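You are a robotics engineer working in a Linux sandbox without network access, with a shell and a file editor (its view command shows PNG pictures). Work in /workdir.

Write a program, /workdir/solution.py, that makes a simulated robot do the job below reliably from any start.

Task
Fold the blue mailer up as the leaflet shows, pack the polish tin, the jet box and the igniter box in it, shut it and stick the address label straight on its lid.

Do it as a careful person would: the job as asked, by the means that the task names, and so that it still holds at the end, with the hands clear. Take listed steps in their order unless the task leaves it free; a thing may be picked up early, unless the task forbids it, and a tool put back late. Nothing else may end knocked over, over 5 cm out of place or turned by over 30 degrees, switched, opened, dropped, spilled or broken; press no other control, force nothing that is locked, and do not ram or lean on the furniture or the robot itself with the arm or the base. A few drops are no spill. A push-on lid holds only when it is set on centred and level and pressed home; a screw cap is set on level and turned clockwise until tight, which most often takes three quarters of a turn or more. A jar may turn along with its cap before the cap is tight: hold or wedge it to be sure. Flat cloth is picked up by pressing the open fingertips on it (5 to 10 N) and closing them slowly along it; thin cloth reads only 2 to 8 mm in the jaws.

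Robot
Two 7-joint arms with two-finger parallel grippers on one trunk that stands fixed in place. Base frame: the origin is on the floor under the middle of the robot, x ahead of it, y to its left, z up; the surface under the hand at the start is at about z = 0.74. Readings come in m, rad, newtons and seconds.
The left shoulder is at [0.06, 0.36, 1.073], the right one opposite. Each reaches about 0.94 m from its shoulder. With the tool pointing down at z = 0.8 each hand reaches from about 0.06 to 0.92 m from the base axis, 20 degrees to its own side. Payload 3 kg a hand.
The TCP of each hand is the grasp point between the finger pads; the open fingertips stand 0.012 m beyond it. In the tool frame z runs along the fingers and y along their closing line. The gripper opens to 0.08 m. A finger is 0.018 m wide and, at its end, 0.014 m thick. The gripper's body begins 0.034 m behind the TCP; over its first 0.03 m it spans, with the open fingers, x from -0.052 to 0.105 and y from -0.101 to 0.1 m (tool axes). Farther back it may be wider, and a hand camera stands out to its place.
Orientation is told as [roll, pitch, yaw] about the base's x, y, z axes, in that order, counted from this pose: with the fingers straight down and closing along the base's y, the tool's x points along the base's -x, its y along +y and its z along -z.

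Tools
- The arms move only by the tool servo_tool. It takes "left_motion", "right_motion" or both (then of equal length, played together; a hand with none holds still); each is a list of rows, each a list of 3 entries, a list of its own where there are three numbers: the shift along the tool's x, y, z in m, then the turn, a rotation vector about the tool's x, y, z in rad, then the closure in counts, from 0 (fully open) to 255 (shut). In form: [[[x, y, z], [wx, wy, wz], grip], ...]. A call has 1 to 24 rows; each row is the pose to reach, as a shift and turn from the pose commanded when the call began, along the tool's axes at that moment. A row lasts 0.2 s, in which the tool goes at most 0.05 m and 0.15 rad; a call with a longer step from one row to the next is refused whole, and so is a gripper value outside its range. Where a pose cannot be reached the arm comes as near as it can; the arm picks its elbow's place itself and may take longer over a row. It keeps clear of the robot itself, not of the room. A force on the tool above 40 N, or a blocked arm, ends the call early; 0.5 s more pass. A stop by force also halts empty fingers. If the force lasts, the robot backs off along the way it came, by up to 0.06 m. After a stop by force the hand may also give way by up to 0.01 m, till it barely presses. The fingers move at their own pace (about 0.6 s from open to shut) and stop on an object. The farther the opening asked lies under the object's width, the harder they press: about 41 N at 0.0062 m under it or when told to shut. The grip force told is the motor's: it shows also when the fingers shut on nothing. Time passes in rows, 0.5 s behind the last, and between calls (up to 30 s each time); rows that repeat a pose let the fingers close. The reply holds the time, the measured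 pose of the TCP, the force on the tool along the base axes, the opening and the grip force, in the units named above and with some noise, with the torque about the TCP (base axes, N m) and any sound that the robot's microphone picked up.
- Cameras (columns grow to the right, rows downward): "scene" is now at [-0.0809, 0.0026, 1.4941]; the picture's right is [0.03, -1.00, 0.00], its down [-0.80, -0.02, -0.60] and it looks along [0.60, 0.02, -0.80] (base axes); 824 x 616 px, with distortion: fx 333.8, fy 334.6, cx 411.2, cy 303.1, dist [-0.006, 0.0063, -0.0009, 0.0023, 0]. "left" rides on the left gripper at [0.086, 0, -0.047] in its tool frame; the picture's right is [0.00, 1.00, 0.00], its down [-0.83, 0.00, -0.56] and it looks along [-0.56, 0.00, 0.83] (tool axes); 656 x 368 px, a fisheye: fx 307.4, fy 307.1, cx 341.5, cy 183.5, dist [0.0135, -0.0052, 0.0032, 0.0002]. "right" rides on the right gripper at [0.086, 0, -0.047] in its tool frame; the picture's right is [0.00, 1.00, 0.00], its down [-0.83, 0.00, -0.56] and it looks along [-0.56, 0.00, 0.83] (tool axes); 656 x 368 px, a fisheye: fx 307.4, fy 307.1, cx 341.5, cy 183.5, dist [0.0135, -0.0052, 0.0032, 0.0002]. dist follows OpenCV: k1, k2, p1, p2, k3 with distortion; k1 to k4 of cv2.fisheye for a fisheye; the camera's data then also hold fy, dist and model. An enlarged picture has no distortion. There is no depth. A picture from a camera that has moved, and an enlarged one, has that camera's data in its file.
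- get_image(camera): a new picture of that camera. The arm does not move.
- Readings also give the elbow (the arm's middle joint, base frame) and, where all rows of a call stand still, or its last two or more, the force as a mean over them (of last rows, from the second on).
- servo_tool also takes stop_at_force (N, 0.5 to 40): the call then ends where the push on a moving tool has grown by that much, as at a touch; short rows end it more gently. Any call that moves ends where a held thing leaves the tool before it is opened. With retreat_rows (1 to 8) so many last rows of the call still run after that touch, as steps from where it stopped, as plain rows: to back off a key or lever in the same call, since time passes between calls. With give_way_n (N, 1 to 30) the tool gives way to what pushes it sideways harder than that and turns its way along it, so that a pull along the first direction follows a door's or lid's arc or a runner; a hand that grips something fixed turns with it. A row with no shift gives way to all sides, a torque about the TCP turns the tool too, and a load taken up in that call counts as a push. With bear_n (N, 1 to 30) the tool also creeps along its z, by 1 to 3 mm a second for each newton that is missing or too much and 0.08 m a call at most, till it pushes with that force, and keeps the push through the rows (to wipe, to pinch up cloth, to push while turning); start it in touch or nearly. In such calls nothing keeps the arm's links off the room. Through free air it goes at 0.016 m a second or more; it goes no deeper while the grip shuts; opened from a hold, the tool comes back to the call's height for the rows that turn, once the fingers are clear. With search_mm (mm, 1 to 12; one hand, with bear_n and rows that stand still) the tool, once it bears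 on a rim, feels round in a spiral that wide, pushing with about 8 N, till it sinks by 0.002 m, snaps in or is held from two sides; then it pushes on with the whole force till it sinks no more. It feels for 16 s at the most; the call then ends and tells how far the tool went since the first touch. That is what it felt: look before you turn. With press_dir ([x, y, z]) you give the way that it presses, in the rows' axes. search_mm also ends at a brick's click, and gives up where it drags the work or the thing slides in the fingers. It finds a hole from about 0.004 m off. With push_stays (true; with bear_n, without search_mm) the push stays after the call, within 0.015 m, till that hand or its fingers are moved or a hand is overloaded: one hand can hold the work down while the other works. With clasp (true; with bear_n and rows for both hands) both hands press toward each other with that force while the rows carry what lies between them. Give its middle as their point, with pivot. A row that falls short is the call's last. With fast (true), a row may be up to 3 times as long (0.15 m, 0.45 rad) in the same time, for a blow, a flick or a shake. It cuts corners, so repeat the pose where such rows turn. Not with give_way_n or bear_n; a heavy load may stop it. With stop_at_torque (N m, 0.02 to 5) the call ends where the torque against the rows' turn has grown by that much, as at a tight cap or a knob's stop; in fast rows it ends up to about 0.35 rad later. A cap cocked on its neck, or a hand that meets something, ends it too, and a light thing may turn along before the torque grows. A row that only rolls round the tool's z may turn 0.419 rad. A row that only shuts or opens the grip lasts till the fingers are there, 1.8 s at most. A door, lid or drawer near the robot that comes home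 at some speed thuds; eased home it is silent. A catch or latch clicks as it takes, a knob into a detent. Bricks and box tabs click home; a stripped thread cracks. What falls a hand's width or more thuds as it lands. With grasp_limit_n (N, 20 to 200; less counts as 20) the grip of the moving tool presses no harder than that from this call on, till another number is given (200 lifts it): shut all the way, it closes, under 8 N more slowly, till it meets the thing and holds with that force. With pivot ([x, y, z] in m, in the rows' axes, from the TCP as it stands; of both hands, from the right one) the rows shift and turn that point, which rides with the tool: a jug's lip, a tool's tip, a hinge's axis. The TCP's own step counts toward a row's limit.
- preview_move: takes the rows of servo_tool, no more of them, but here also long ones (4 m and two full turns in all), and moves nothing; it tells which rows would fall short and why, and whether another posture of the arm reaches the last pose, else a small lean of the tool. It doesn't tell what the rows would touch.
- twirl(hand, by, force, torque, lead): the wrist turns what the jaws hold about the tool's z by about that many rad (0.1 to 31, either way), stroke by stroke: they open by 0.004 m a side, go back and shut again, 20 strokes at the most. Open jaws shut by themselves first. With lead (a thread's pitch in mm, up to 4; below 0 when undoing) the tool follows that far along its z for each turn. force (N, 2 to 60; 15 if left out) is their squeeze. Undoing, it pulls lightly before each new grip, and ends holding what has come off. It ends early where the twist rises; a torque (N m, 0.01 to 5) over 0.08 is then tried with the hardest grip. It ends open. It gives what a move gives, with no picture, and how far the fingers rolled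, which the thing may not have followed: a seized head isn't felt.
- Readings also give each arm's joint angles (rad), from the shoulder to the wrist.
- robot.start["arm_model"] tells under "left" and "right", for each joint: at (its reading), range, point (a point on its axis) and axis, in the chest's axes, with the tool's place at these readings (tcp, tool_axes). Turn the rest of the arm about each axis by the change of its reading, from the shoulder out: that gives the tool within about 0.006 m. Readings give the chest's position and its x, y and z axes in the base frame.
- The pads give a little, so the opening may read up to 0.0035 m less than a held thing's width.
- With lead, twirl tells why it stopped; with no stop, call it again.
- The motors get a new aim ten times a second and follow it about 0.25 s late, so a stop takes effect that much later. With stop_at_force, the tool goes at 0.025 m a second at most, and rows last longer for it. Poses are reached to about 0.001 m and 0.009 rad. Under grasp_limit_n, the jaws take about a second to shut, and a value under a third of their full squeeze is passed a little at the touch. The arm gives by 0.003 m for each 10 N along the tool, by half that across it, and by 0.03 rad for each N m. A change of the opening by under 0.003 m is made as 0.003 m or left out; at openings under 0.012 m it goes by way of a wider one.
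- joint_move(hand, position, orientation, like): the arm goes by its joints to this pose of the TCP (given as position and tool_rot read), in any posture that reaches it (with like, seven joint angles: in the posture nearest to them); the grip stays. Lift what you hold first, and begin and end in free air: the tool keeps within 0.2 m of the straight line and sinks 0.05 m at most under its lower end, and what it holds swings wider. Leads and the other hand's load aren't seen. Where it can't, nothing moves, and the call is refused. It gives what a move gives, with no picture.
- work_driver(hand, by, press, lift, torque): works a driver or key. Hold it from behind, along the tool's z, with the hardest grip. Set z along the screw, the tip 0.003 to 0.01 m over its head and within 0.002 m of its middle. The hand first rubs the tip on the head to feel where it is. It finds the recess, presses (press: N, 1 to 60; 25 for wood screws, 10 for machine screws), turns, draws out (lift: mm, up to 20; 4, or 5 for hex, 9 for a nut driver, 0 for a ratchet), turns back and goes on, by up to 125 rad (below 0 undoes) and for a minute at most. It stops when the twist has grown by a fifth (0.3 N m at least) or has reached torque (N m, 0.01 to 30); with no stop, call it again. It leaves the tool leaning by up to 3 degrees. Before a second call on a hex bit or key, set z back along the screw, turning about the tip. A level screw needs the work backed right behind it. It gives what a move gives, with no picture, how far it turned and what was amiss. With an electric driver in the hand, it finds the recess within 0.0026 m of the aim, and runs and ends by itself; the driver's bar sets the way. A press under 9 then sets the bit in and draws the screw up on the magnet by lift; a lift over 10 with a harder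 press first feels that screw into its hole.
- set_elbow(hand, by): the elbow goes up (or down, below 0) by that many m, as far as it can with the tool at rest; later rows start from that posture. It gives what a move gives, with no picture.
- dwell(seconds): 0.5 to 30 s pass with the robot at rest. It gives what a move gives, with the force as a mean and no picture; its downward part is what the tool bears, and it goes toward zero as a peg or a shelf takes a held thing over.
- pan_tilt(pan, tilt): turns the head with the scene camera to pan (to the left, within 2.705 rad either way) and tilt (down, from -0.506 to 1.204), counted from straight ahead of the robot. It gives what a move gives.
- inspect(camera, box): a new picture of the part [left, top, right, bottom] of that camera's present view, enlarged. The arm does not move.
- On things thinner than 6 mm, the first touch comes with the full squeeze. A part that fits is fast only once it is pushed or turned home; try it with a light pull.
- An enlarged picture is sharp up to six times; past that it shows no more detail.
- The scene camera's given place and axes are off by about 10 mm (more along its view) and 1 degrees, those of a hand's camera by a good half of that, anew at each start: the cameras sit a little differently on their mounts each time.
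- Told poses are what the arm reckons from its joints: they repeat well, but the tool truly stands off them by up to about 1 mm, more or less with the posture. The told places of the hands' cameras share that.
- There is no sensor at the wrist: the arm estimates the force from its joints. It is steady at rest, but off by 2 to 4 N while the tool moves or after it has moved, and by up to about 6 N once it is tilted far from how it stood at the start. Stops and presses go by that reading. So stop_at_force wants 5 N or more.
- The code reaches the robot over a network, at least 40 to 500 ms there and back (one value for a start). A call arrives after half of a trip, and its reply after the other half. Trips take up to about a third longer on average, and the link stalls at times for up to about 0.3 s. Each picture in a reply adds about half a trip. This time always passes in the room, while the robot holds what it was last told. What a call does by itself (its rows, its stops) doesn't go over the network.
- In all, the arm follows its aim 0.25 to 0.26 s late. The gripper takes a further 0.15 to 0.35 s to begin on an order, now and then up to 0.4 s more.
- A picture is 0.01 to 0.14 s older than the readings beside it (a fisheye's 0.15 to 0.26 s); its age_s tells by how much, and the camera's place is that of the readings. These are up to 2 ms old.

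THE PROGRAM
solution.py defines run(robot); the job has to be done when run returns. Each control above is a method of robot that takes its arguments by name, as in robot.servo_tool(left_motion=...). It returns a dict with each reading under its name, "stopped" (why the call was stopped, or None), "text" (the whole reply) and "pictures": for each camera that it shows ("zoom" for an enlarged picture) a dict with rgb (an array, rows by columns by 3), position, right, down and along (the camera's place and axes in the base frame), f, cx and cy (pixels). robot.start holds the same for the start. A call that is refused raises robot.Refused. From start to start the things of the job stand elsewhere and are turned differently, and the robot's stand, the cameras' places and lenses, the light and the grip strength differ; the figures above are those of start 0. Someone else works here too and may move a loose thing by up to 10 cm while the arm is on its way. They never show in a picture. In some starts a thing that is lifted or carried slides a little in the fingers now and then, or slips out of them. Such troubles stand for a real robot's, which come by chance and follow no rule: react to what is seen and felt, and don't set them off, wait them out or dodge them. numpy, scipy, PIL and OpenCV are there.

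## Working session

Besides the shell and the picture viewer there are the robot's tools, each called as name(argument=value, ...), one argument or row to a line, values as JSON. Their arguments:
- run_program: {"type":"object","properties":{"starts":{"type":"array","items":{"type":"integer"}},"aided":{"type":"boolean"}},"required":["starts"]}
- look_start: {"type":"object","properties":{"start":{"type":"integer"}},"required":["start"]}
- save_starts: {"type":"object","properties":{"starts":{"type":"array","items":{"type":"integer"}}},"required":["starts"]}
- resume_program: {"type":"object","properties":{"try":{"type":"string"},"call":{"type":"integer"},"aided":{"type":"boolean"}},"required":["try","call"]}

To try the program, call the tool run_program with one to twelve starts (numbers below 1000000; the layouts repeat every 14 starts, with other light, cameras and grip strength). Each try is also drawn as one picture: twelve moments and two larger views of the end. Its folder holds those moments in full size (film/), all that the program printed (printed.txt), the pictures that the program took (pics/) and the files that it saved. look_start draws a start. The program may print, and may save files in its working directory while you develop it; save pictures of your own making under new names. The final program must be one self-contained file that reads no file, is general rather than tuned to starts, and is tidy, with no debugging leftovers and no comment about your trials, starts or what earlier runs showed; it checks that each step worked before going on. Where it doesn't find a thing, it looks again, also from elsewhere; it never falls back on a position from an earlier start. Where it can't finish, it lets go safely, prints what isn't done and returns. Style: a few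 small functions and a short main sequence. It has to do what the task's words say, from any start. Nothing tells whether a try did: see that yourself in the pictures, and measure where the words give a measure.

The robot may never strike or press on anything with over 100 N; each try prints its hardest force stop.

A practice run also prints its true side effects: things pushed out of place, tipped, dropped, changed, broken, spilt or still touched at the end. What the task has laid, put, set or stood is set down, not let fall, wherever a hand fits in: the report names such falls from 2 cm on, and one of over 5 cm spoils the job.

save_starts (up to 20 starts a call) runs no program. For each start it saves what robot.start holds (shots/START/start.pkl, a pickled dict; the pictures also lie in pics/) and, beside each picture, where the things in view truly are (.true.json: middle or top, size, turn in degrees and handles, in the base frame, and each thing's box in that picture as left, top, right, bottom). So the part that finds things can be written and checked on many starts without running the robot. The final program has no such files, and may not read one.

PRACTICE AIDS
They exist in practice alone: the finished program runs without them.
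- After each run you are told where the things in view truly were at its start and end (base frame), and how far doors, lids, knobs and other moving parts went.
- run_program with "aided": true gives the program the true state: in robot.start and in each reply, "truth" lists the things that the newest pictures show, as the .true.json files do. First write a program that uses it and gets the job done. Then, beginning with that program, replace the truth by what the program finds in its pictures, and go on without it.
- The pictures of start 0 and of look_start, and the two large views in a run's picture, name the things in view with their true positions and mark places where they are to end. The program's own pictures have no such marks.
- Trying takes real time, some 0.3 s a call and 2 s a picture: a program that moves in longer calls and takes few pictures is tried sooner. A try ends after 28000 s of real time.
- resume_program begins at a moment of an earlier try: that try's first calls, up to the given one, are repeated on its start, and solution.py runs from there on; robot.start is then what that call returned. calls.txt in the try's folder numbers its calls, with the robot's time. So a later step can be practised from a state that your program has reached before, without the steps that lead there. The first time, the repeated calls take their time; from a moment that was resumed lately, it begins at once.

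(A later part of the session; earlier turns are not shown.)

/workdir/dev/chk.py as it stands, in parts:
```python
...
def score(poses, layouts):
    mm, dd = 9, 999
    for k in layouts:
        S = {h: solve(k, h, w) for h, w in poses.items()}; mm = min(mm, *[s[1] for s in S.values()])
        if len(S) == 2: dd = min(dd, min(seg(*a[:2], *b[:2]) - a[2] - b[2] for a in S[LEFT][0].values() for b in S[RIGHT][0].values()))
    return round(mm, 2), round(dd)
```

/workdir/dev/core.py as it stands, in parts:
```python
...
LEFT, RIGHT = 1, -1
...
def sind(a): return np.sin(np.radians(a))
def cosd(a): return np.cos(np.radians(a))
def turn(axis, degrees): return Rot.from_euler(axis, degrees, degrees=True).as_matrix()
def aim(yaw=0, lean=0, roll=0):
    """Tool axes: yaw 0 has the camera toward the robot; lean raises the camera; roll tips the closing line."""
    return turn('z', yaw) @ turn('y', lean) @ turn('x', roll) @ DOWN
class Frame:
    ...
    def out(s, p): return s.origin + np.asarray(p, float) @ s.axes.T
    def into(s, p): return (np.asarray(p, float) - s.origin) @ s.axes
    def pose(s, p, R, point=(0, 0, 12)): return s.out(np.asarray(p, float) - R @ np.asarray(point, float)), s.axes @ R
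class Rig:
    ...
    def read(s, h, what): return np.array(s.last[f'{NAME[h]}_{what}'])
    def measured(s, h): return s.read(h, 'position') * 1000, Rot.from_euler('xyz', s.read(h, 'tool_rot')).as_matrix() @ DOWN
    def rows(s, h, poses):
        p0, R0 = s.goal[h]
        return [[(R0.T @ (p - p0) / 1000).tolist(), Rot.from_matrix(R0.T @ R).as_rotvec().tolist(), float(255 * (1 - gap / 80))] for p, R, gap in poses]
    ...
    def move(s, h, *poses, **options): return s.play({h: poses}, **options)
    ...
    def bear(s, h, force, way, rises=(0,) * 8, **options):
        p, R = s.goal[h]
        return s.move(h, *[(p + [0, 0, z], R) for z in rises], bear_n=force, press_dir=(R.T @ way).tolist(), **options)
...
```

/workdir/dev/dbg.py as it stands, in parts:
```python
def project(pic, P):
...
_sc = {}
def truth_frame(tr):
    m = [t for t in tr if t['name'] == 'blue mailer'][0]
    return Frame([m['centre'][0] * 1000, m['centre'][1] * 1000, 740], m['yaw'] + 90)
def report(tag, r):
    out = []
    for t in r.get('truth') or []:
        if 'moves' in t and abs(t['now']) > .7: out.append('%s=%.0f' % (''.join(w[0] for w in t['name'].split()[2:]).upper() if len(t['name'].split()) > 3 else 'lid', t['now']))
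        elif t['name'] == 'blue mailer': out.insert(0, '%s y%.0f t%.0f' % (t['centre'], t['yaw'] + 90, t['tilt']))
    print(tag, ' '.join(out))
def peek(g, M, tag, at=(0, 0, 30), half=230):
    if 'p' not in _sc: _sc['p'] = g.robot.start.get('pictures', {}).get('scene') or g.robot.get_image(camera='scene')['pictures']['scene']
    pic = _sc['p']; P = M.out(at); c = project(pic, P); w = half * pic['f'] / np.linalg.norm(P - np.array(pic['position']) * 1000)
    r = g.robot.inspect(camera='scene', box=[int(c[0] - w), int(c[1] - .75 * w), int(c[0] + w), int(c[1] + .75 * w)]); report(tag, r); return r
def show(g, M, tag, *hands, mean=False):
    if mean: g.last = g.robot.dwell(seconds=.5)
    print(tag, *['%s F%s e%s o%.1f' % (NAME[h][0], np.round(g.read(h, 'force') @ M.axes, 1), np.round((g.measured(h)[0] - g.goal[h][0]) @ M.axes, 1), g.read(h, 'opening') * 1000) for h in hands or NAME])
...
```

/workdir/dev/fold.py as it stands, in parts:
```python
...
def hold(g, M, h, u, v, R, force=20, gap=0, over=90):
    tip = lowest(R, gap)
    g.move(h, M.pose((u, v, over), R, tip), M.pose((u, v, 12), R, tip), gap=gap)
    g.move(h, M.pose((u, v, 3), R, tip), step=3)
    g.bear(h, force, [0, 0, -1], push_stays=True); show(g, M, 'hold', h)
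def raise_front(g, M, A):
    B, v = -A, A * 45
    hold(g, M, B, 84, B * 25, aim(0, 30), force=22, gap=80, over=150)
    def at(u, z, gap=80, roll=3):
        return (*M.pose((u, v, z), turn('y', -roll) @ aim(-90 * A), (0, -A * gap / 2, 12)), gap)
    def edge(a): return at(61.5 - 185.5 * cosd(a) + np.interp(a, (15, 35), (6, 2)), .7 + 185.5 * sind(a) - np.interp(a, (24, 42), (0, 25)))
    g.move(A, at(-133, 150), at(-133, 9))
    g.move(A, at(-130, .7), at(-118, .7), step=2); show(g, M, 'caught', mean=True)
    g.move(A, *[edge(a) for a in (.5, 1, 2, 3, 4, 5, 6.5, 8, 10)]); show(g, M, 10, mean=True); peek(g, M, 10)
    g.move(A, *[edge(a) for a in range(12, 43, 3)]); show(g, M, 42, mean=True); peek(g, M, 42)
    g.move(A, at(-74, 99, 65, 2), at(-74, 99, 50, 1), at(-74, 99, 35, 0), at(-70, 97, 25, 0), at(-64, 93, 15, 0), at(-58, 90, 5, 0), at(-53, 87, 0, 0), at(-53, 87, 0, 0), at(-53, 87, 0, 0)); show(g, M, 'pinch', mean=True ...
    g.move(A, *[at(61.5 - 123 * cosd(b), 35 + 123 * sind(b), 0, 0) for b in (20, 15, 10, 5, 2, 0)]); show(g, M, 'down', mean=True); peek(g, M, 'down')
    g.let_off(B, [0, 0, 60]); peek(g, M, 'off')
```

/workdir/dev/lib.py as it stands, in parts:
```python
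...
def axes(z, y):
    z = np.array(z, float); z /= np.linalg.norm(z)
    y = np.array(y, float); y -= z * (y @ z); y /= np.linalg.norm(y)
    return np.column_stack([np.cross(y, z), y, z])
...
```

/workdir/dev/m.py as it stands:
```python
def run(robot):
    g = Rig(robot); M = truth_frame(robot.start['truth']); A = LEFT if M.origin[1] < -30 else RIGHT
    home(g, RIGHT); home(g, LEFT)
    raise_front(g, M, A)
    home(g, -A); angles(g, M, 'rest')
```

run_program(
  starts=[0],
  aided=true,
)

```text
start 0: the program ran to its end; ended at 36 s after 25 calls; force stops 1, the hardest at 40 N; side effects: none; picture: runs/030_start0/film.png
truly, at the start (base frame, m): blue mailer middle [0.424, 0.026, 0.741], turned -85.0 degrees; polish tin middle [0.383, 0.353, 0.757], turned -48.0 degrees; blue mailer inside top [0.428, 0.027, 0.743], turned -85.0 degrees; jet box middle [0.42, 0.427, 0.757], turned 4.0 degrees; igniter box middle [0.484, 0.385, 0.757], turned -91.0 degrees; address label middle [0.516, -0.352, 0.815], turned -70.0 degrees; spares board middle [0.492, 0.386, 0.744], turned -87.0 degrees; blue mailer back wall middle [0.517, 0.034, 0.741], turned to -0.0 degrees (shut 90.0, open 0.0); blue mailer right back ear middle [0.526, -0.088, 0.741], turned to 0.0 degrees (shut 90.0, open 0.0); blue mailer right outer wall middle [0.435, -0.103, 0.741], turned to 0.0 degrees (shut 90.0, open 0.0); blue mailer right wall top middle [0.438, -0.138, 0.741], turned to 0.0 degrees (shut 90.0, open 0.0); blue mailer right lid wing middle [0.618, -0.069, 0.741], turned to 0.0 degrees (shut 90.0, open 0.0); blue mailer lid middle [0.608, 0.041, 0.741], turned to -0.0 degrees (shut 90.0, open 0.0); blue mailer right inner wall middle [0.44,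 -0.172, 0.741], turned to 0.0 degrees (shut 90.0, open 0.0); blue mailer front wall middle [0.332, 0.019, 0.741], turned to 0.0 degrees (shut 90.0, open 0.0); blue mailer right front ear middle [0.343, -0.103, 0.741], turned to -0.0 degrees (shut 90.0, open 0.0)
truly, at the end (base frame, m): blue mailer middle [0.429, 0.025, 0.742], turned -85.0 degrees; polish tin middle [0.383, 0.353, 0.757], turned -48.0 degrees; blue mailer inside top [0.433, 0.026, 0.743], turned -85.0 degrees; jet box middle [0.42, 0.427, 0.757], turned 4.0 degrees; igniter box middle [0.484, 0.385, 0.757], turned -91.0 degrees; address label middle [0.516, -0.352, 0.815], turned -70.0 degrees; blue mailer front wall middle [0.336, 0.017, 0.742], turned to 0.2 degrees (shut 90.0, open 0.0); blue mailer right front ear middle [0.349, -0.105, 0.742], turned to 0.0 degrees (shut 90.0, open 0.0); blue mailer right outer wall middle [0.441, -0.104, 0.742], turned to 0.0 degrees (shut 90.0, open 0.0); blue mailer right wall top middle [0.444, -0.139, 0.742], turned to -0.0 degrees (shut 90.0, open 0.0); blue mailer left front ear middle [0.326, 0.139, 0.742], turned to 0.0 degrees (shut 90.0, open 0.0); blue mailer right inner wall middle [0.448, -0.173, 0.742], turned to -0.0 degrees (shut 90.0, open 0.0); blue mailer back wall middle [0.522, 0.034, 0.742], turned to -0.0 degrees (shut 90.0, open 0.0); blue mailer right back ear middle [0.532, -0.088, 0.742], turned to 0.1 degrees (shut 90.0, open 0.0); blue mailer left outer wall middle [0.416, 0.155, 0.742], turned to 0.1 degrees (shut 90.0, open 0.0); blue mailer left wall top middle [0.413, 0.19, 0.742], turned to -0.0 degrees (shut 90.0, open 0.0)
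truly, parts that move: blue mailer back wall turns from 90 (shut) to 0 (open) degrees: -0 at the start, -0 to -0 on the way, -0 at the end; blue mailer right back ear turns from 90 (shut) to 0 (open) degrees: 0 at the start, 0 to 0.1 on the way, 0.1 at the end; blue mailer right outer wall turns from 90 (shut) to 0 (open) degrees: 0 at the start, 0 to 0 on the way, 0 at the end; blue mailer right wall top turns from 90 (shut) to 0 (open) degrees: 0 at the start, 0 to 0 on the way, -0 at the end; blue mailer right lid wing turns from 90 (shut) to 0 (open) degrees: 0 at the start, 0 to 0 on the way, 0 at the end; blue mailer lid turns from 90 (shut) to 0 (open) degrees: -0 at the start, -0 to -0 on the way, 0 at the end; blue mailer right inner wall turns from 90 (shut) to 0 (open) degrees: 0 at the start, 0 to 0 on the way, -0 at the end; blue mailer front wall turns from 90 (shut) to 0 (open) degrees: 0 at the start, -0.1 to 0.2 on the way, 0.2 at the end
hold l F[-7.8  4.  21.8] e[0. 0. 0.] o80.0
STOPPED stopped in row 11 (left hand): the force on the tool passed its limit at 40 N (the readings are from after the stop); the commanded pose is now the me
caught l F[ 0.8 -0.6  2.3] e[0. 0. 0.] o80.0 r F[0.9 0.3 0.6] e[-0.5  0.2  0. ] o80.0
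10 l F[ 1.2 -1.3  2.8] e[0. 0. 0.] o80.0 r F[-0.2 -0.6 -0.5] e[-1.4  0.7 -0.2] o80.0
10 [0.429, 0.025, 0.742] y5 t0
42 l F[ 0.9 -1.4  3. ] e[0. 0. 0.] o80.0 r F[-0.3  1.3 -1.4] e[-10.3   0.8  -4.9] o80.0
42 [0.429, 0.025, 0.741] y5 t0
pinch l F[ 0.7 -1.4  3. ] e[0. 0. 0.] o80.0 r F[-0.9 -0.5  0. ] e[-10.    1.   -4.9] o0.0
pinch [0.429, 0.025, 0.741] y5 t0
down l F[ 0.7 -1.4  3.1] e[0. 0. 0.] o80.0 r F[0.5 0.1 1.3] e[-10.1   1.1  -5. ] o0.0
down [0.429, 0.025, 0.741] y5 t0
off [0.429, 0.025, 0.742] y5 t0
rest [ 5. -1.  2.] y0 t0
```

```bash
cd /workdir && python3 - <<'E'
s=open('dev/fold.py').read()
i=s.index("    def edge(a)"); j=s.index("    g.move(A, at(-74, 99, 65")
s=s[:i]+'''    def edge(a): return at(61.5 - 185.5 * cosd(a), .7 + 185.5 * sind(a) - np.interp(a, (24, 42), (0, 25)))
    g.move(A, at(-133, 150), at(-133, 9))
    g.move(A, at(-130, .7), at(-125, .7), step=3)
    way = (edge(0)[1].T @ M.axes[:, 0]).tolist()
    g.move(A, *[at(-125, .7)] * 7, *[edge(a) for a in (.5, 1.2, 2, 3, 4, 5, 6.5, 8, 10, 12, 14, 16, 18, 20, 22, 24, 26)], bear_n=9, press_dir=way); show(g, M, 26); print(M.into(g.goal[A][0] - edge(26)[0] + M.origin)); peek(g, M, 26)
    g.move(A, *[edge(a) for a in range(30, 43, 3)]); show(g, M, 42, mean=True); peek(g, M, 42)
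'''+s[j:]
s=s.replace('force=22, gap=80','force=18, gap=80')
open('dev/fold.py','w').write(s)
E
./mk dev/fold.py dev/m.py
```

```text
(no output)
```

run_program(
  starts=[0],
  aided=true,
)

```text
start 0: the program ran to its end; ended at 33 s after 23 calls; force stops 0; side effects: none; picture: runs/031_start0/film.png
truly, at the start (base frame, m): blue mailer middle [0.424, 0.026, 0.741], turned -85.0 degrees; polish tin middle [0.383, 0.353, 0.757], turned -48.0 degrees; blue mailer inside top [0.428, 0.027, 0.743], turned -85.0 degrees; jet box middle [0.42, 0.427, 0.757], turned 4.0 degrees; igniter box middle [0.484, 0.385, 0.757], turned -91.0 degrees; address label middle [0.516, -0.352, 0.815], turned -70.0 degrees; spares board middle [0.492, 0.386, 0.744], turned -87.0 degrees; blue mailer back wall middle [0.517, 0.034, 0.741], turned to -0.0 degrees (shut 90.0, open 0.0); blue mailer right back ear middle [0.526, -0.088, 0.741], turned to 0.0 degrees (shut 90.0, open 0.0); blue mailer right outer wall middle [0.435, -0.103, 0.741], turned to 0.0 degrees (shut 90.0, open 0.0); blue mailer right wall top middle [0.438, -0.138, 0.741], turned to 0.0 degrees (shut 90.0, open 0.0); blue mailer right lid wing middle [0.618, -0.069, 0.741], turned to 0.0 degrees (shut 90.0, open 0.0); blue mailer lid middle [0.608, 0.041, 0.741], turned to -0.0 degrees (shut 90.0, open 0.0); blue mailer right inner wall middle [0.44, -0.172, 0.741], turned to 0.0 degrees (shut 90.0, open 0.0); blue mailer front wall middle [0.332, 0.019, 0.741], turned to 0.0 degrees (shut 90.0, open 0.0); blue mailer right front ear middle [0.343, -0.103, 0.741], turned to -0.0 degrees (shut 90.0, open 0.0)
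truly, at the end (base frame, m): blue mailer middle [0.427, 0.026, 0.742], turned -85.0 degrees; polish tin middle [0.383, 0.353, 0.757], turned -48.0 degrees; blue mailer inside top [0.431, 0.026, 0.743], turned -85.0 degrees; jet box middle [0.42, 0.427, 0.757], turned 4.0 degrees; igniter box middle [0.484, 0.385, 0.757], turned -91.0 degrees; address label middle [0.516, -0.352, 0.815], turned -70.0 degrees; blue mailer front wall middle [0.335, 0.018, 0.742], turned to -0.0 degrees (shut 90.0, open 0.0); blue mailer right front ear middle [0.346, -0.104, 0.742], turned to -0.1 degrees (shut 90.0, open 0.0); blue mailer right outer wall middle [0.438, -0.104, 0.742], turned to 0.0 degrees (shut 90.0, open 0.0); blue mailer right wall top middle [0.441, -0.138, 0.742], turned to -0.0 degrees (shut 90.0, open 0.0); blue mailer left front ear middle [0.325, 0.14, 0.742], turned to -0.1 degrees (shut 90.0, open 0.0); blue mailer right inner wall middle [0.444, -0.173, 0.742], turned to -0.0 degrees (shut 90.0, open 0.0); blue mailer back wall middle [0.52, 0.034, 0.741], turned to 0.0 degrees (shut 90.0, open 0.0); blue mailer right back ear middle [0.529, -0.088, 0.742], turned to 0.0 degrees (shut 90.0, open 0.0); blue mailer left outer wall middle [0.416, 0.155, 0.742], turned to 0.1 degrees (shut 90.0, open 0.0); blue mailer left wall top middle [0.413, 0.19, 0.742], turned to -0.1 degrees (shut 90.0, open 0.0)
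truly, parts that move: blue mailer back wall turns from 90 (shut) to 0 (open) degrees: -0 at the start, -0 to 0.2 on the way, 0 at the end; blue mailer right back ear turns from 90 (shut) to 0 (open) degrees: 0 at the start, 0 to 0 on the way, 0 at the end; blue mailer right outer wall turns from 90 (shut) to 0 (open) degrees: 0 at the start, 0 to 0 on the way, 0 at the end; blue mailer right wall top turns from 90 (shut) to 0 (open) degrees: 0 at the start, 0 to 0 on the way, -0 at the end; blue mailer right lid wing turns from 90 (shut) to 0 (open) degrees: 0 at the start, 0 to 0 on the way, 0 at the end; blue mailer lid turns from 90 (shut) to 0 (open) degrees: -0 at the start, -0 to -0 on the way, 0 at the end; blue mailer right inner wall turns from 90 (shut) to 0 (open) degrees: 0 at the start, 0 to 0 on the way, -0 at the end; blue mailer front wall turns from 90 (shut) to 0 (open) degrees: 0 at the start, 0 to 0 on the way, -0 at the end
hold l F[-6.3  3.9 18.2] e[0. 0. 0.] o80.0
26 l F[-1.1  0.9 18.4] e[ 2.6 -0.8  0.1] o80.0 r F[-1.2 -0.3 -1. ] e[0. 0. 0.] o80.0
[10.13899654 -0.41211805  0.18293738]
26 [0.428, 0.026, 0.742] y5 t0
OFF right 13.6 0.006
42 l F[-1.   0.4 18.1] e[ 2.6 -0.8  0.1] o80.0 r F[-1.7 -0.4 -0.4] e[-11.6   0.6  -7. ] o80.0
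42 [0.428, 0.026, 0.742] y5 t0
OFF right 13.9 0.003
pinch l F[-1.1  0.5 18. ] e[ 2.6 -0.8  0.1] o80.0 r F[-0.8  0.4  1.4] e[-11.9   0.3  -7.1] o0.0
pinch [0.428, 0.026, 0.742] y5 t0
OFF right 13.5 0.003
down l F[-1.1  0.4 18.1] e[ 2.6 -0.8  0.1] o80.0 r F[ 0.3 -0.1  1.9] e[-11.9   0.   -6.3] o0.0
down [0.428, 0.026, 0.742] y5 t0
off [0.427, 0.026, 0.742] y5 t0
rest [ 3. -0.  2.] y0 t0
```

```bash
cd /workdir && ./mont last 'pics/*zoom.png' 2 600 0 2 && cat runs/031_start0/calls.txt | cut -c1-150
```

```text
runs/031_start0 2 (1200, 446)
1 2.2 s servo_tool
2 3.7 s servo_tool
3 6.7 s servo_tool
4 7.8 s servo_tool
5 10.0 s servo_tool
6 13.5 s servo_tool
7 15.1 s servo_tool
8 20.5 s servo_tool
9 20.5 s inspect
10 21.9 s servo_tool
11 23.0 s dwell
12 23.2 s inspect
13 25.6 s servo_tool
14 26.6 s dwell
15 26.7 s inspect
16 28.5 s servo_tool
17 29.6 s dwell
18 29.6 s inspect
19 30.6 s servo_tool
20 30.7 s inspect
21 33.1 s servo_tool
22 33.2 s inspect
23 33.3 s inspect
```

View /workdir/a.png

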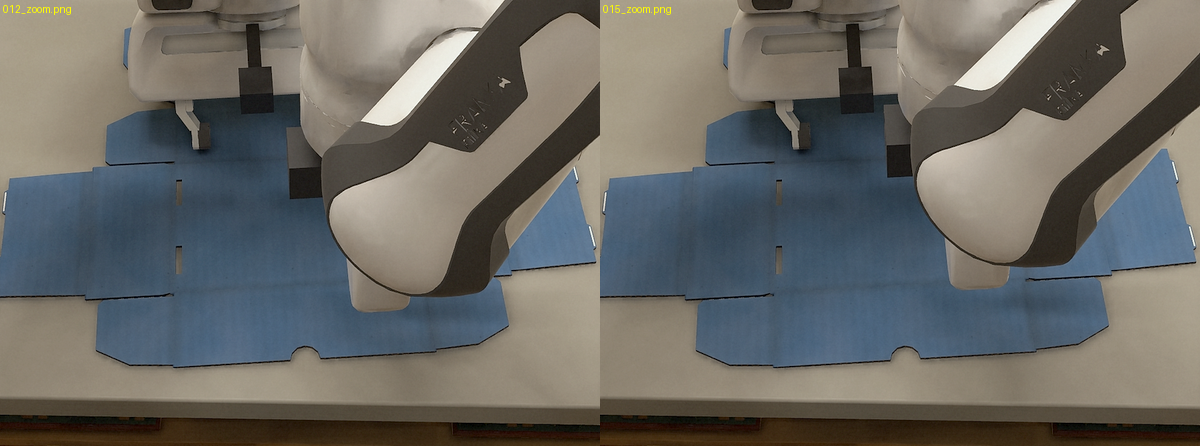

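```bash
cd /workdir && cat > dev/m.py <<'E'
def run(robot):
    g = Rig(robot); A = RIGHT; v = -45
    def frame():
        r = robot.get_image(camera='right'); return truth_frame(r['truth'])
    M = truth_frame(robot.get_image(camera='scene')['truth'])
    def at(u, z, roll=3, inner=True):
        return M.pose((u, v, z), turn('y', -roll) @ aim(-90 * A), (0, -A * 40, 12))
    way = (at(0, 0)[1].T @ M.axes[:, 0]).tolist()
    for z0, N, zs in ((.7, 9, (1, 2, 3)), (.7, 9, (1, 2, 3, 4, 5, 6)), (0, 9, (1, 2, 3, 4, 5, 6)), (0, 9, (1, 2, 4, 6, 8, 10, 12)), (0, 13, (1, 2, 4, 6, 8, 10, 12)), (0, 6, (1, 2, 4, 6, 8, 10, 12))):
        g.move(A, at(-132, 8), at(-130, z0), at(-125, z0), step=4); show(g, M, 'pre', A)
        g.move(A, *[at(-125, z0)] * 8, *[at(-125, z) for z in zs], bear_n=N, press_dir=way); show(g, M, (z0, N, zs[-1]))
        print(' tip', M.into(g.goal[A][0] + g.goal[A][1] @ [0, -A * 40, 12]).round(1))
        c = project(_sc.setdefault('p', None) or _sc.__setitem__('p', P0) or P0, M.out((0, 100, 0))) if False else None
        r = robot.get_image(camera='left'); print(' ', *['%s=%.1f' % (t['name'][12:], t['now']) for t in r['truth'] if t['name'] in ('blue mailer back wall', 'blue mailer front wall')], [(t['centre'], t['tilt']) for t in r['truth'] if t['name'] == 'blue mailer'])
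        g.move(A, at(-134, zs[-1]))
        M = truth_frame(robot.get_image(camera='left')['truth'])
E
./mk dev/fold.py dev/m.py
```

```text
(no output)
```

resume_program(
  try="031_start0",
  call=6,
  aided=true,
)

```text
start 0: the program ran to its end; ended at 50 s after 31 calls; force stops 0; side effects: kit box back is still touched; picture: runs/032_start0/film.png
truly, at the start (base frame, m): blue mailer middle [0.424, 0.026, 0.741], turned -85.0 degrees; polish tin middle [0.383, 0.353, 0.757], turned -48.0 degrees; blue mailer inside top [0.428, 0.027, 0.743], turned -85.0 degrees; jet box middle [0.42, 0.427, 0.757], turned 4.0 degrees; igniter box middle [0.484, 0.385, 0.757], turned -91.0 degrees; address label middle [0.516, -0.352, 0.815], turned -70.0 degrees; spares board middle [0.492, 0.386, 0.744], turned -87.0 degrees; blue mailer back wall middle [0.517, 0.034, 0.741], turned to -0.0 degrees (shut 90.0, open 0.0); blue mailer right back ear middle [0.526, -0.088, 0.741], turned to 0.0 degrees (shut 90.0, open 0.0); blue mailer right outer wall middle [0.435, -0.103, 0.741], turned to 0.0 degrees (shut 90.0, open 0.0); blue mailer right wall top middle [0.438, -0.138, 0.741], turned to 0.0 degrees (shut 90.0, open 0.0); blue mailer right lid wing middle [0.618, -0.069, 0.741], turned to 0.0 degrees (shut 90.0, open 0.0); blue mailer lid middle [0.608, 0.041, 0.741], turned to -0.0 degrees (shut 90.0, open 0.0); blue mailer right inner wall middle [0.44, -0.172, 0.741], turned to 0.0 degrees (shut 90.0, open 0.0); blue mailer front wall middle [0.332, 0.019, 0.741], turned to 0.0 degrees (shut 90.0, open 0.0); blue mailer right front ear middle [0.343, -0.103, 0.741], turned to -0.0 degrees (shut 90.0, open 0.0)
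truly, at the end (base frame, m): blue mailer middle [0.43, 0.025, 0.741], turned -84.0 degrees; polish tin middle [0.383, 0.353, 0.757], turned -48.0 degrees; blue mailer inside top [0.434, 0.025, 0.743], turned -84.0 degrees; jet box middle [0.42, 0.427, 0.757], turned 4.0 degrees; igniter box middle [0.484, 0.385, 0.757], turned -91.0 degrees; address label middle [0.516, -0.352, 0.815], turned -70.0 degrees; blue mailer back wall middle [0.523, 0.034, 0.741], turned to 0.0 degrees (shut 90.0, open 0.0); blue mailer front wall middle [0.338, 0.016, 0.742], turned to 0.9 degrees (shut 90.0, open 0.0); blue mailer right front ear middle [0.351, -0.106, 0.742], turned to -0.0 degrees (shut 90.0, open 0.0); blue mailer left back ear middle [0.509, 0.156, 0.742], turned to 0.2 degrees (shut 90.0, open 0.0); blue mailer lid middle [0.614, 0.043, 0.741], turned to 0.0 degrees (shut 90.0, open 0.0); blue mailer right outer wall middle [0.443, -0.105, 0.742], turned to 0.2 degrees (shut 90.0, open 0.0); blue mailer left outer wall middle [0.417, 0.154, 0.742], turned to 0.4 degrees (shut 90.0, open 0.0); blue mailer left lid wing middle [0.604, 0.153, 0.742], turned to 0.1 degrees (shut 90.0, open 0.0); blue mailer right back ear middle [0.534, -0.088, 0.742], turned to 0.0 degrees (shut 90.0, open 0.0); blue mailer right wall top middle [0.447, -0.139, 0.742], turned to -0.0 degrees (shut 90.0, open 0.0)
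truly, parts that move: blue mailer back wall turns from 90 (shut) to 0 (open) degrees: -0 at the start, -0 to 3.6 on the way, 0 at the end; blue mailer right back ear turns from 90 (shut) to 0 (open) degrees: 0 at the start, 0 to 0 on the way, 0 at the end; blue mailer right outer wall turns from 90 (shut) to 0 (open) degrees: 0 at the start, 0 to 0.2 on the way, 0.2 at the end; blue mailer right wall top turns from 90 (shut) to 0 (open) degrees: 0 at the start, 0 to 0 on the way, -0 at the end; blue mailer right lid wing turns from 90 (shut) to 0 (open) degrees: 0 at the start, 0 to 0 on the way, 0 at the end; blue mailer lid turns from 90 (shut) to 0 (open) degrees: -0 at the start, -0 to -0 on the way, 0 at the end; blue mailer right inner wall turns from 90 (shut) to 0 (open) degrees: 0 at the start, 0 to 0 on the way, 0 at the end; blue mailer front wall turns from 90 (shut) to 0 (open) degrees: 0 at the start, -0.1 to 0.9 on the way, 0.9 at the end
pre r F[-1.3 -0.7  2. ] e[ 0.3 -0.5  0. ] o80.0
(0.7, 9, 3) l F[-4.4  4.6 20.4] e[ 2.2 -0.5  0. ] o80.0 r F[-6.7 -1.7  0.2] e[0. 0. 0.] o80.0
 tip [-122.4  -45.8    2.1]
  back wall=0.4 front wall=-0.1 [([0.427, 0.026, 0.742], 0)]
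pre r F[-5.3 -0.1  0.3] e[0.8 0.4 0.4] o80.0
(0.7, 9, 6) l F[ 0.3  0.7 17.6] e[ 3.3 -0.5  0.2] o80.0 r F[-8.8 -1.  -0.5] e[0. 0. 0.] o80.0
 tip [-122.6  -45.9    5.3]
  back wall=1.4 front wall=-0.1 [([0.428, 0.025, 0.743], 1)]
pre r F[-5.3  0.6  0.2] e[1.5 1.4 1.4] o80.0
(0, 9, 6) l F[ 1.1  0.3 17.1] e[ 3.7 -0.5  0.2] o80.0 r F[-8.8 -1.3 -0.7] e[0. 0. 0.] o80.0
 tip [-122.8  -44.     6.1]
  back wall=1.6 front wall=0.0 [([0.429, 0.025, 0.743], 2)]
pre r F[-7.8 -1.5  1.8] e[1.  0.  1.4] o80.0
(0, 9, 12) l F[ 1.2  0.5 17. ] e[ 4.  -0.4  0.1] o80.0 r F[-8.5 -2.5 -1.4] e[0. 0. 0.] o80.0
 tip [-123.4  -44.8   12.3]
  back wall=3.2 front wall=0.7 [([0.429, 0.025, 0.745], 3)]
pre r F[-7.2 -0.5  1.9] e[ 1.1 -0.2  1.2] o80.0
(0, 13, 12) l F[ 3.4  2.5 20.1] e[ 4.9 -0.7  0.2] o80.0 r F[-10.7  -3.   -0.9] e[0. 0. 0.] o80.0
 tip [-121.6  -46.2   11.6]
  back wall=3.4 front wall=0.5 [([0.43, 0.025, 0.745], 3)]
pre r F[-9.5 -0.1  2.9] e[1.1 1.1 1.3] o80.0
(0, 6, 12) l F[ 4.3  1.5 17. ] e[ 4.9 -0.8  0.2] o80.0 r F[-6.3 -0.2 -0.9] e[0. 0. 0.] o80.0
 tip [-123.4  -43.9   12.8]
  back wall=3.6 front wall=0.7 [([0.43, 0.025, 0.745], 4)]
```

```bash
cd /workdir && cat > dev/m.py <<'E'
def run(robot):
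    g = Rig(robot); A = RIGHT; v = -45
    M = truth_frame(robot.get_image(camera='scene')['truth'])
    def at(u, z, roll=3, inner=True):
        return M.pose((u, v, z), turn('y', -roll) @ aim(-90 * A), (0, -A * 40, 12))
    arc = lambda z: at(61.5 - np.sqrt(186.5 ** 2 - z * z), z)
    way = (at(0, 0)[1].T @ M.axes[:, 0]).tolist()
    for N, zs in ((9, (1, 2, 4, 6, 8, 10, 12, 14, 16)), (9, (1, 2, 4, 6, 8, 10, 12, 14, 16, 18, 20)), (9, (1, 2, 4, 6, 8, 10, 12, 14, 16, 18, 20, 22, 24, 26)), (13, (1, 2, 4, 6, 8, 10, 12, 14, 16, 18, 20, 22, 24, 26)), (13, (1, 2, 4, 6, 8, 10, 12, 14, 16, 18, 20, 23, 26, 29, 32, 35))):
        g.move(A, at(-132, 8), at(-130, .3), at(-126, .3), step=4); show(g, M, 'pre', A)
        g.move(A, *[at(-126, .3)] * 8, *[arc(z) for z in zs], bear_n=N, press_dir=way); show(g, M, (N, zs[-1]))
        print(' tip', M.into(g.goal[A][0] + g.goal[A][1] @ [0, -A * 40, 12]).round(1))
        r = robot.get_image(camera='left'); print(' ', *['%s=%.1f' % (t['name'][12:], t['now']) for t in r['truth'] if t['name'] in ('blue mailer back wall', 'blue mailer front wall')], [(t['centre'], t['tilt']) for t in r['truth'] if t['name'] == 'blue mailer'])
        g.move(A, at(-137, zs[-1])); g.goal[A] = g.measured(A)
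        r = robot.get_image(camera='left'); M = truth_frame(r['truth']); report('rest', r)
E
./mk dev/fold.py dev/m.py
```

```text
(no output)
```

resume_program(
  try="031_start0",
  call=6,
  aided=true,
)

```text
start 0: the program ran to its end; ended at 52 s after 26 calls; force stops 0; side effects: kit box back is still touched; picture: runs/033_start0/film.png
truly, at the start (base frame, m): blue mailer middle [0.424, 0.026, 0.741], turned -85.0 degrees; polish tin middle [0.383, 0.353, 0.757], turned -48.0 degrees; blue mailer inside top [0.428, 0.027, 0.743], turned -85.0 degrees; jet box middle [0.42, 0.427, 0.757], turned 4.0 degrees; igniter box middle [0.484, 0.385, 0.757], turned -91.0 degrees; address label middle [0.516, -0.352, 0.815], turned -70.0 degrees; spares board middle [0.492, 0.386, 0.744], turned -87.0 degrees; blue mailer back wall middle [0.517, 0.034, 0.741], turned to -0.0 degrees (shut 90.0, open 0.0); blue mailer right back ear middle [0.526, -0.088, 0.741], turned to 0.0 degrees (shut 90.0, open 0.0); blue mailer right outer wall middle [0.435, -0.103, 0.741], turned to 0.0 degrees (shut 90.0, open 0.0); blue mailer right wall top middle [0.438, -0.138, 0.741], turned to 0.0 degrees (shut 90.0, open 0.0); blue mailer right lid wing middle [0.618, -0.069, 0.741], turned to 0.0 degrees (shut 90.0, open 0.0); blue mailer lid middle [0.608, 0.041, 0.741], turned to -0.0 degrees (shut 90.0, open 0.0); blue mailer right inner wall middle [0.44, -0.172, 0.741], turned to 0.0 degrees (shut 90.0, open 0.0); blue mailer front wall middle [0.332, 0.019, 0.741], turned to 0.0 degrees (shut 90.0, open 0.0); blue mailer right front ear middle [0.343, -0.103, 0.741], turned to -0.0 degrees (shut 90.0, open 0.0)
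truly, at the end (base frame, m): blue mailer middle [0.432, 0.024, 0.742], turned -84.0 degrees; polish tin middle [0.383, 0.353, 0.757], turned -48.0 degrees; blue mailer inside top [0.436, 0.024, 0.743], turned -84.0 degrees; jet box middle [0.42, 0.427, 0.757], turned 4.0 degrees; igniter box middle [0.484, 0.385, 0.757], turned -91.0 degrees; address label middle [0.516, -0.352, 0.815], turned -70.0 degrees; blue mailer back wall middle [0.524, 0.034, 0.741], turned to 0.2 degrees (shut 90.0, open 0.0); blue mailer front wall middle [0.34, 0.014, 0.742], turned to 0.3 degrees (shut 90.0, open 0.0); blue mailer right front ear middle [0.354, -0.108, 0.742], turned to -0.0 degrees (shut 90.0, open 0.0); blue mailer left back ear middle [0.509, 0.156, 0.742], turned to 0.1 degrees (shut 90.0, open 0.0); blue mailer lid middle [0.615, 0.044, 0.742], turned to 0.0 degrees (shut 90.0, open 0.0); blue mailer left outer wall middle [0.417, 0.153, 0.742], turned to 0.3 degrees (shut 90.0, open 0.0); blue mailer left lid wing middle [0.604, 0.154, 0.742], turned to 0.1 degrees (shut 90.0, open 0.0); blue mailer right outer wall middle [0.446, -0.105, 0.742], turned to 0.3 degrees (shut 90.0, open 0.0); blue mailer right back ear middle [0.536, -0.088, 0.742], turned to 0.1 degrees (shut 90.0, open 0.0); blue mailer right wall top middle [0.45, -0.14, 0.742], turned to -0.0 degrees (shut 90.0, open 0.0)
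truly, parts that move: blue mailer back wall turns from 90 (shut) to 0 (open) degrees: -0 at the start, -0 to 9 on the way, 0.2 at the end; blue mailer right back ear turns from 90 (shut) to 0 (open) degrees: 0 at the start, 0 to 0.1 on the way, 0.1 at the end; blue mailer right outer wall turns from 90 (shut) to 0 (open) degrees: 0 at the start, 0 to 1 on the way, 0.3 at the end; blue mailer right wall top turns from 90 (shut) to 0 (open) degrees: 0 at the start, 0 to 0 on the way, -0 at the end; blue mailer right lid wing turns from 90 (shut) to 0 (open) degrees: 0 at the start, 0 to 0 on the way, 0 at the end; blue mailer lid turns from 90 (shut) to 0 (open) degrees: -0 at the start, -0 to -0 on the way, 0 at the end; blue mailer right inner wall turns from 90 (shut) to 0 (open) degrees: 0 at the start, 0 to 0 on the way, 0 at the end; blue mailer front wall turns from 90 (shut) to 0 (open) degrees: 0 at the start, 0 to 4.4 on the way, 0.3 at the end
pre r F[-2.1 -0.1  3.1] e[ 0.6 -0.4  0.4] o80.0
(9, 16) l F[-1.5  0.3 16.9] e[ 2.6 -0.5  0.1] o80.0 r F[-7.2 -1.9 -0.9] e[0. 0. 0.] o80.0
 tip [-121.1  -46.5   14.5]
  back wall=3.9 front wall=0.8 [([0.428, 0.026, 0.746], 4)]
rest [0.427, 0.026, 0.741] y5 t0 FW=1
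pre r F[-2.9  0.8  4. ] e[-0.8  0.9  0.5] o80.0
(9, 20) l F[ 1.3 -0.  17.7] e[ 3.6 -0.5  0.2] o80.0 r F[-8.1 -0.7 -2.1] e[0. 0. 0.] o80.0
 tip [-121.3  -45.6   18.3]
  back wall=5.2 front wall=1.3 [([0.429, 0.025, 0.747], 5)]
rest [0.429, 0.025, 0.742] y5 t0 FW=1
pre r F[-0.9  0.1  1.9] e[-1.3  0.2  0.4] o80.0
(9, 26) l F[ 2.3  0.1 17. ] e[ 4.3 -0.6  0. ] o80.0 r F[-8.  -1.9  0.2] e[0. 0. 0.] o80.0
 tip [-121.4  -45.8   25.4]
  back wall=7.1 front wall=2.4 [([0.43, 0.025, 0.749], 7)]
rest [0.429, 0.025, 0.742] y6 t0 FW=1
pre r F[-0.9 -0.4  3.3] e[-0.6  0.3  0.7] o80.0
(13, 26) l F[ 4.   0.4 19.5] e[ 5.  -0.6  0.2] o80.0 r F[-12.8  -2.4  -1. ] e[0. 0. 0.] o80.1
 tip [-120.5  -46.1   23.9]
  back wall=6.8 front wall=2.5 [([0.431, 0.024, 0.749], 7)]
rest [0.431, 0.024, 0.742] y6 t0 FW=1
pre r F[-2.5 -0.8  4.2] e[-0.7 -0.4  0.4] o80.0
(13, 35) l F[ 3.8  0.3 18.9] e[ 5.8 -0.7  0.1] o80.0 r F[-11.7  -4.3  -0.2] e[0. 0. 0.] o80.0
 tip [-119.5  -46.7   33.4]
  back wall=9.0 front wall=4.4 [([0.433, 0.024, 0.751], 9)]
rest [0.432, 0.024, 0.742] y6 t0
```

```bash
cd /workdir
cat > dev/m.py <<'E'
def run(robot):
    g = Rig(robot); A = RIGHT; B = LEFT; v = -25
    M = truth_frame(robot.get_image(camera='scene')['truth'])
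    def at(u, z, gap=80, roll=3):
        return (*M.pose((u, v, z), turn('y', -roll) @ aim(-90 * A), (0, -A * gap / 2, 12)), gap)
    def arc(z): return at(61.5 - np.sqrt(186.5 ** 2 - z * z), z, 80, np.interp(z, (10, 70), (3, 15)))
    def look(tag):
        show(g, M, tag); r = robot.get_image(camera='left'); print('  tip', M.into(g.measured(A)[0] + g.goal[A][1] @ [0, -A * g.gap[A] / 2, 12]).round(1), *['%s=%.1f' % (t['name'][12:], t['now']) for t in r['truth'] if t['name'] in ('blue mailer back wall', 'blue mailer front wall')], [(t['centre'], t['tilt']) for t in r['truth'] if t['name'] == 'blue mailer'])
    def push(N, rows):
        g.move(A, *rows, bear_n=N, press_dir=(g.goal[A][1].T @ M.axes[:, 0]).tolist()); g.goal[A] = rows[-1][:2]
    g.bear(B, 22, [0, 0, -1], push_stays=True)
    g.move(A, at(-132, 8), at(-130, .3), at(-126, .3), step=4)
    push(14, [at(-126, .3)] * 7 + [arc(z) for z in (1, 2, 4, 6, 8, 10, 12, 14, 16, 18, 20, 23, 26, 29, 32, 35, 38)]); look(38)
    for z in (38, 50, 62, 74):
        push(13, [arc(z + k) for k in (3, 6, 9, 12)]); look(z + 12)
    g.move(A, at(-115, 86, 80, 15), at(-135, 70, 80, 15), step=6); g.goal[A] = g.measured(A); look('rest')
E
./mk dev/fold.py dev/m.py
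```

```text
(no output)
```

resume_program(
  try="031_start0",
  call=6,
  aided=true,
)

```text
start 0: the program ran to its end; ended at 32 s after 15 calls; force stops 0; side effects: kit box back is still touched; picture: runs/034_start0/film.png
truly, at the start (base frame, m): blue mailer middle [0.424, 0.026, 0.741], turned -85.0 degrees; polish tin middle [0.383, 0.353, 0.757], turned -48.0 degrees; blue mailer inside top [0.428, 0.027, 0.743], turned -85.0 degrees; jet box middle [0.42, 0.427, 0.757], turned 4.0 degrees; igniter box middle [0.484, 0.385, 0.757], turned -91.0 degrees; address label middle [0.516, -0.352, 0.815], turned -70.0 degrees; spares board middle [0.492, 0.386, 0.744], turned -87.0 degrees; blue mailer back wall middle [0.517, 0.034, 0.741], turned to -0.0 degrees (shut 90.0, open 0.0); blue mailer right back ear middle [0.526, -0.088, 0.741], turned to 0.0 degrees (shut 90.0, open 0.0); blue mailer right outer wall middle [0.435, -0.103, 0.741], turned to 0.0 degrees (shut 90.0, open 0.0); blue mailer right wall top middle [0.438, -0.138, 0.741], turned to 0.0 degrees (shut 90.0, open 0.0); blue mailer right lid wing middle [0.618, -0.069, 0.741], turned to 0.0 degrees (shut 90.0, open 0.0); blue mailer lid middle [0.608, 0.041, 0.741], turned to -0.0 degrees (shut 90.0, open 0.0); blue mailer right inner wall middle [0.44, -0.172, 0.741], turned to 0.0 degrees (shut 90.0, open 0.0); blue mailer front wall middle [0.332, 0.019, 0.741], turned to 0.0 degrees (shut 90.0, open 0.0); blue mailer right front ear middle [0.343, -0.103, 0.741], turned to -0.0 degrees (shut 90.0, open 0.0)
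truly, at the end (base frame, m): blue mailer middle [0.431, 0.026, 0.742], turned -85.0 degrees; polish tin middle [0.383, 0.353, 0.757], turned -48.0 degrees; blue mailer inside top [0.435, 0.026, 0.744], turned -85.0 degrees; jet box middle [0.42, 0.427, 0.757], turned 4.0 degrees; igniter box middle [0.484, 0.385, 0.757], turned -91.0 degrees; address label middle [0.516, -0.352, 0.815], turned -70.0 degrees; blue mailer back wall middle [0.523, 0.034, 0.741], turned to 0.7 degrees (shut 90.0, open 0.0); blue mailer front wall middle [0.338, 0.017, 0.743], turned to -1.0 degrees (shut 90.0, open 0.0); blue mailer left back ear middle [0.511, 0.156, 0.742], turned to 0.1 degrees (shut 90.0, open 0.0); blue mailer lid middle [0.614, 0.042, 0.742], turned to 0.0 degrees (shut 90.0, open 0.0); blue mailer right front ear middle [0.35, -0.104, 0.743], turned to -0.0 degrees (shut 90.0, open 0.0); blue mailer left outer wall middle [0.419, 0.155, 0.742], turned to 0.1 degrees (shut 90.0, open 0.0); blue mailer left lid wing middle [0.606, 0.152, 0.742], turned to 0.2 degrees (shut 90.0, open 0.0); blue mailer right back ear middle [0.533, -0.088, 0.742], turned to 0.1 degrees (shut 90.0, open 0.0); blue mailer right outer wall middle [0.442, -0.104, 0.742], turned to 0.0 degrees (shut 90.0, open 0.0); blue mailer left wall top middle [0.416, 0.19, 0.742], turned to -0.0 degrees (shut 90.0, open 0.0)
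truly, parts that move: blue mailer back wall turns from 90 (shut) to 0 (open) degrees: -0 at the start, -0 to 15.9 on the way, 0.7 at the end; blue mailer right back ear turns from 90 (shut) to 0 (open) degrees: 0 at the start, 0 to 0.1 on the way, 0.1 at the end; blue mailer right outer wall turns from 90 (shut) to 0 (open) degrees: 0 at the start, 0 to 1.9 on the way, 0 at the end; blue mailer right wall top turns from 90 (shut) to 0 (open) degrees: 0 at the start, 0 to 0 on the way, -0 at the end; blue mailer right lid wing turns from 90 (shut) to 0 (open) degrees: 0 at the start, 0 to 0 on the way, 0 at the end; blue mailer lid turns from 90 (shut) to 0 (open) degrees: -0 at the start, -0 to -0 on the way, 0 at the end; blue mailer right inner wall turns from 90 (shut) to 0 (open) degrees: 0 at the start, 0 to 0 on the way, 0 at the end; blue mailer front wall turns from 90 (shut) to 0 (open) degrees: 0 at the start, -1 to 9.5 on the way, -1 at the end
38 l F[ 1.6  1.7 23.2] e[ 5.3 -0.9 -0.1] o80.0 r F[-12.8  -2.6   0. ] e[ 6.5 -1.5 -1.7] o80.1
  tip [-114.6  -26.5   36.3] back wall=9.2 front wall=5.6 [([0.431, 0.026, 0.751], 9)]
50 l F[ 1.8  1.3 22.5] e[ 5.4 -0.9 -0.1] o80.0 r F[-12.6  -3.1  -0.2] e[ 7.1 -1.2 -1. ] o80.0
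  tip [-111.   -26.2   49. ] back wall=12.3 front wall=8.4 [([0.432, 0.026, 0.755], 12)]
62 l F[ 1.9  1.7 22.7] e[ 5.5 -0.9 -0.1] o80.0 r F[-9.1 -3.2 -0.3] e[ 7.3 -1.2 -0.8] o80.0
  tip [-107.1  -26.2   61.2] back wall=15.9 front wall=9.5 [([0.433, 0.026, 0.758], 16)]
74 l F[ 2.   1.6 22.5] e[ 5.6 -0.9 -0.1] o80.0 r F[-1.2 -0.7 -1.4] e[10.9  0.3 -0.9] o80.0
  tip [-98.8 -24.7  73.1] back wall=0.7 front wall=-1.0 [([0.431, 0.026, 0.742], 1)]
86 l F[ 2.7  1.2 22.8] e[ 5.6 -0.9 -0.1] o80.0 r F[-1.3 -0.3 -1.5] e[21.7  0.2 -0.5] o80.0
  tip [-82.3 -24.8  85.5] back wall=0.7 front wall=-1.0 [([0.431, 0.026, 0.742], 1)]
OFF right 22.7 0.002
rest l F[ 2.8  1.3 22.5] e[ 5.6 -0.9 -0.1] o80.0 r F[ 1.9 -0.9  0.4] e[0. 0. 0.] o80.0
  tip [-112.4  -25.1   69.4] back wall=0.7 front wall=-1.0 [([0.431, 0.026, 0.742], 1)]
```

```bash
cd /workdir
cat > /tmp/t1.py <<'E'
exec(open('/workdir/dev/chk.py').read())
import itertools
def W(A, u, z, v, gap, roll=3, lean=0):
    return ((u, v, z), turn('y', -roll) @ aim(-90 * A, lean), (0, -A * gap / 2, 12))
lays = {LEFT: (8, 1, 3), RIGHT: (0, 4, 10, 13)}
for lean, yaw, wl, uh in itertools.product((30, 40), (-20, 0, 20), (0, 15), (40,)):
    out = []
    for A in (LEFT, RIGHT):
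        B = -A; H = ((uh, B * 25, 3), aim(B * yaw, lean), (-9, 0, 12))
        out.append([score({A: W(A, u, z, A * 25, gap, roll, -wl), B: H}, lays[A]) for u, z, gap, roll in ((-124, 0, 80, 3), (-113, 34, 80, 3), (-61, 35, 0, 0))])
    print(lean, yaw, wl, uh, out)
print(aim(-90, -15)[:, 2])
E
python3 /tmp/t1.py | sed 's/np.float64//g; s/[()]//g; s/, / /g'
```

```text
30 -20 0 40 [[0.66 3 0.66 6 0.66 -15] [0.51 3 0.51 -7 0.56 -27]]
30 -20 15 40 [[0.5 -3 0.57 -1 0.63 -16] [0.42 -3 0.45 -1 0.5 -16]]
30 0 0 40 [[0.64 23 0.64 23 0.64 5] [0.51 23 0.51 12 0.56 -8]]
30 0 15 40 [[0.5 23 0.57 21 0.63 5] [0.42 23 0.45 21 0.5 5]]
30 20 0 40 [[0.59 37 0.59 36 0.59 19] [0.51 37 0.51 26 0.56 8]]
30 20 15 40 [[0.5 43 0.57 41 0.59 25] [0.42 43 0.45 41 0.5 25]]
40 -20 0 40 [[0.67 16 0.66 20 0.71 3] [0.48 16 0.48 -2 0.48 -18]]
40 -20 15 40 [[0.5 10 0.57 13 0.63 -2] [0.42 10 0.45 13 0.48 -2]]
40 0 0 40 [[0.67 36 0.66 37 0.71 20] [0.51 36 0.51 29 0.56 11]]
40 0 15 40 [[0.5 36 0.57 35 0.63 19] [0.42 36 0.45 35 0.5 19]]
40 20 0 40 [[0.67 50 0.66 50 0.71 34] [0.51 50 0.51 49 0.56 34]]
40 20 15 40 [[0.5 56 0.57 55 0.63 39] [0.42 56 0.45 55 0.5 39]]
[ 5.74693726e-17 -2.58819045e-01 -9.65925826e-01]
```

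```bash
cd /workdir && cat > dev/m.py <<'E'
def run(robot):
    g = Rig(robot); A = RIGHT; B = LEFT; v = -25
    M = truth_frame(robot.get_image(camera='scene')['truth'])
    def at(u, z, gap=80, roll=3):
        return (*M.pose((u, v, z), turn('y', -roll) @ aim(-90 * A), (0, -A * gap / 2, 12)), gap)
    def arc(z): return at(-61.5 - np.sqrt(63.5 ** 2 - z * z), z)
    def look(tag):
        show(g, M, tag); r = robot.get_image(camera='left'); print('  tip', M.into(g.measured(A)[0] + g.goal[A][1] @ [0, -A * g.gap[A] / 2, 12]).round(1), *['%s=%.1f' % (t['name'][12:], t['now']) for t in r['truth'] if t['name'] in ('blue mailer back wall', 'blue mailer front wall')], [(t['centre'], t['tilt']) for t in r['truth'] if t['name'] == 'blue mailer'])
    def push(N, rows):
        g.move(A, *rows, bear_n=N, press_dir=(g.goal[A][1].T @ M.axes[:, 0]).tolist()); g.goal[A] = rows[-1][:2]
    hold(g, M, B, 35, B * 15, aim(B * 20, 35), force=22, gap=80, over=150)
    g.move(A, at(-133, 150), at(-133, 9))
    g.move(A, at(-132, 8), at(-130, .3), at(-126, .3), step=4)
    push(14, [at(-126, .3)] * 7 + [arc(z) for z in (1, 2, 3, 4, 5, 6, 7, 8, 9, 10)]); look(10)
    for z in (10, 18, 26, 34):
        push(13, [arc(z + k) for k in (2, 4, 6, 8)]); look(z + 8)
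    g.move(A, at(-115, 42), at(-135, 30), step=6); g.goal[A] = g.measured(A); look('rest')
E
./mk dev/fold.py dev/m.py
```

```text
(no output)
```

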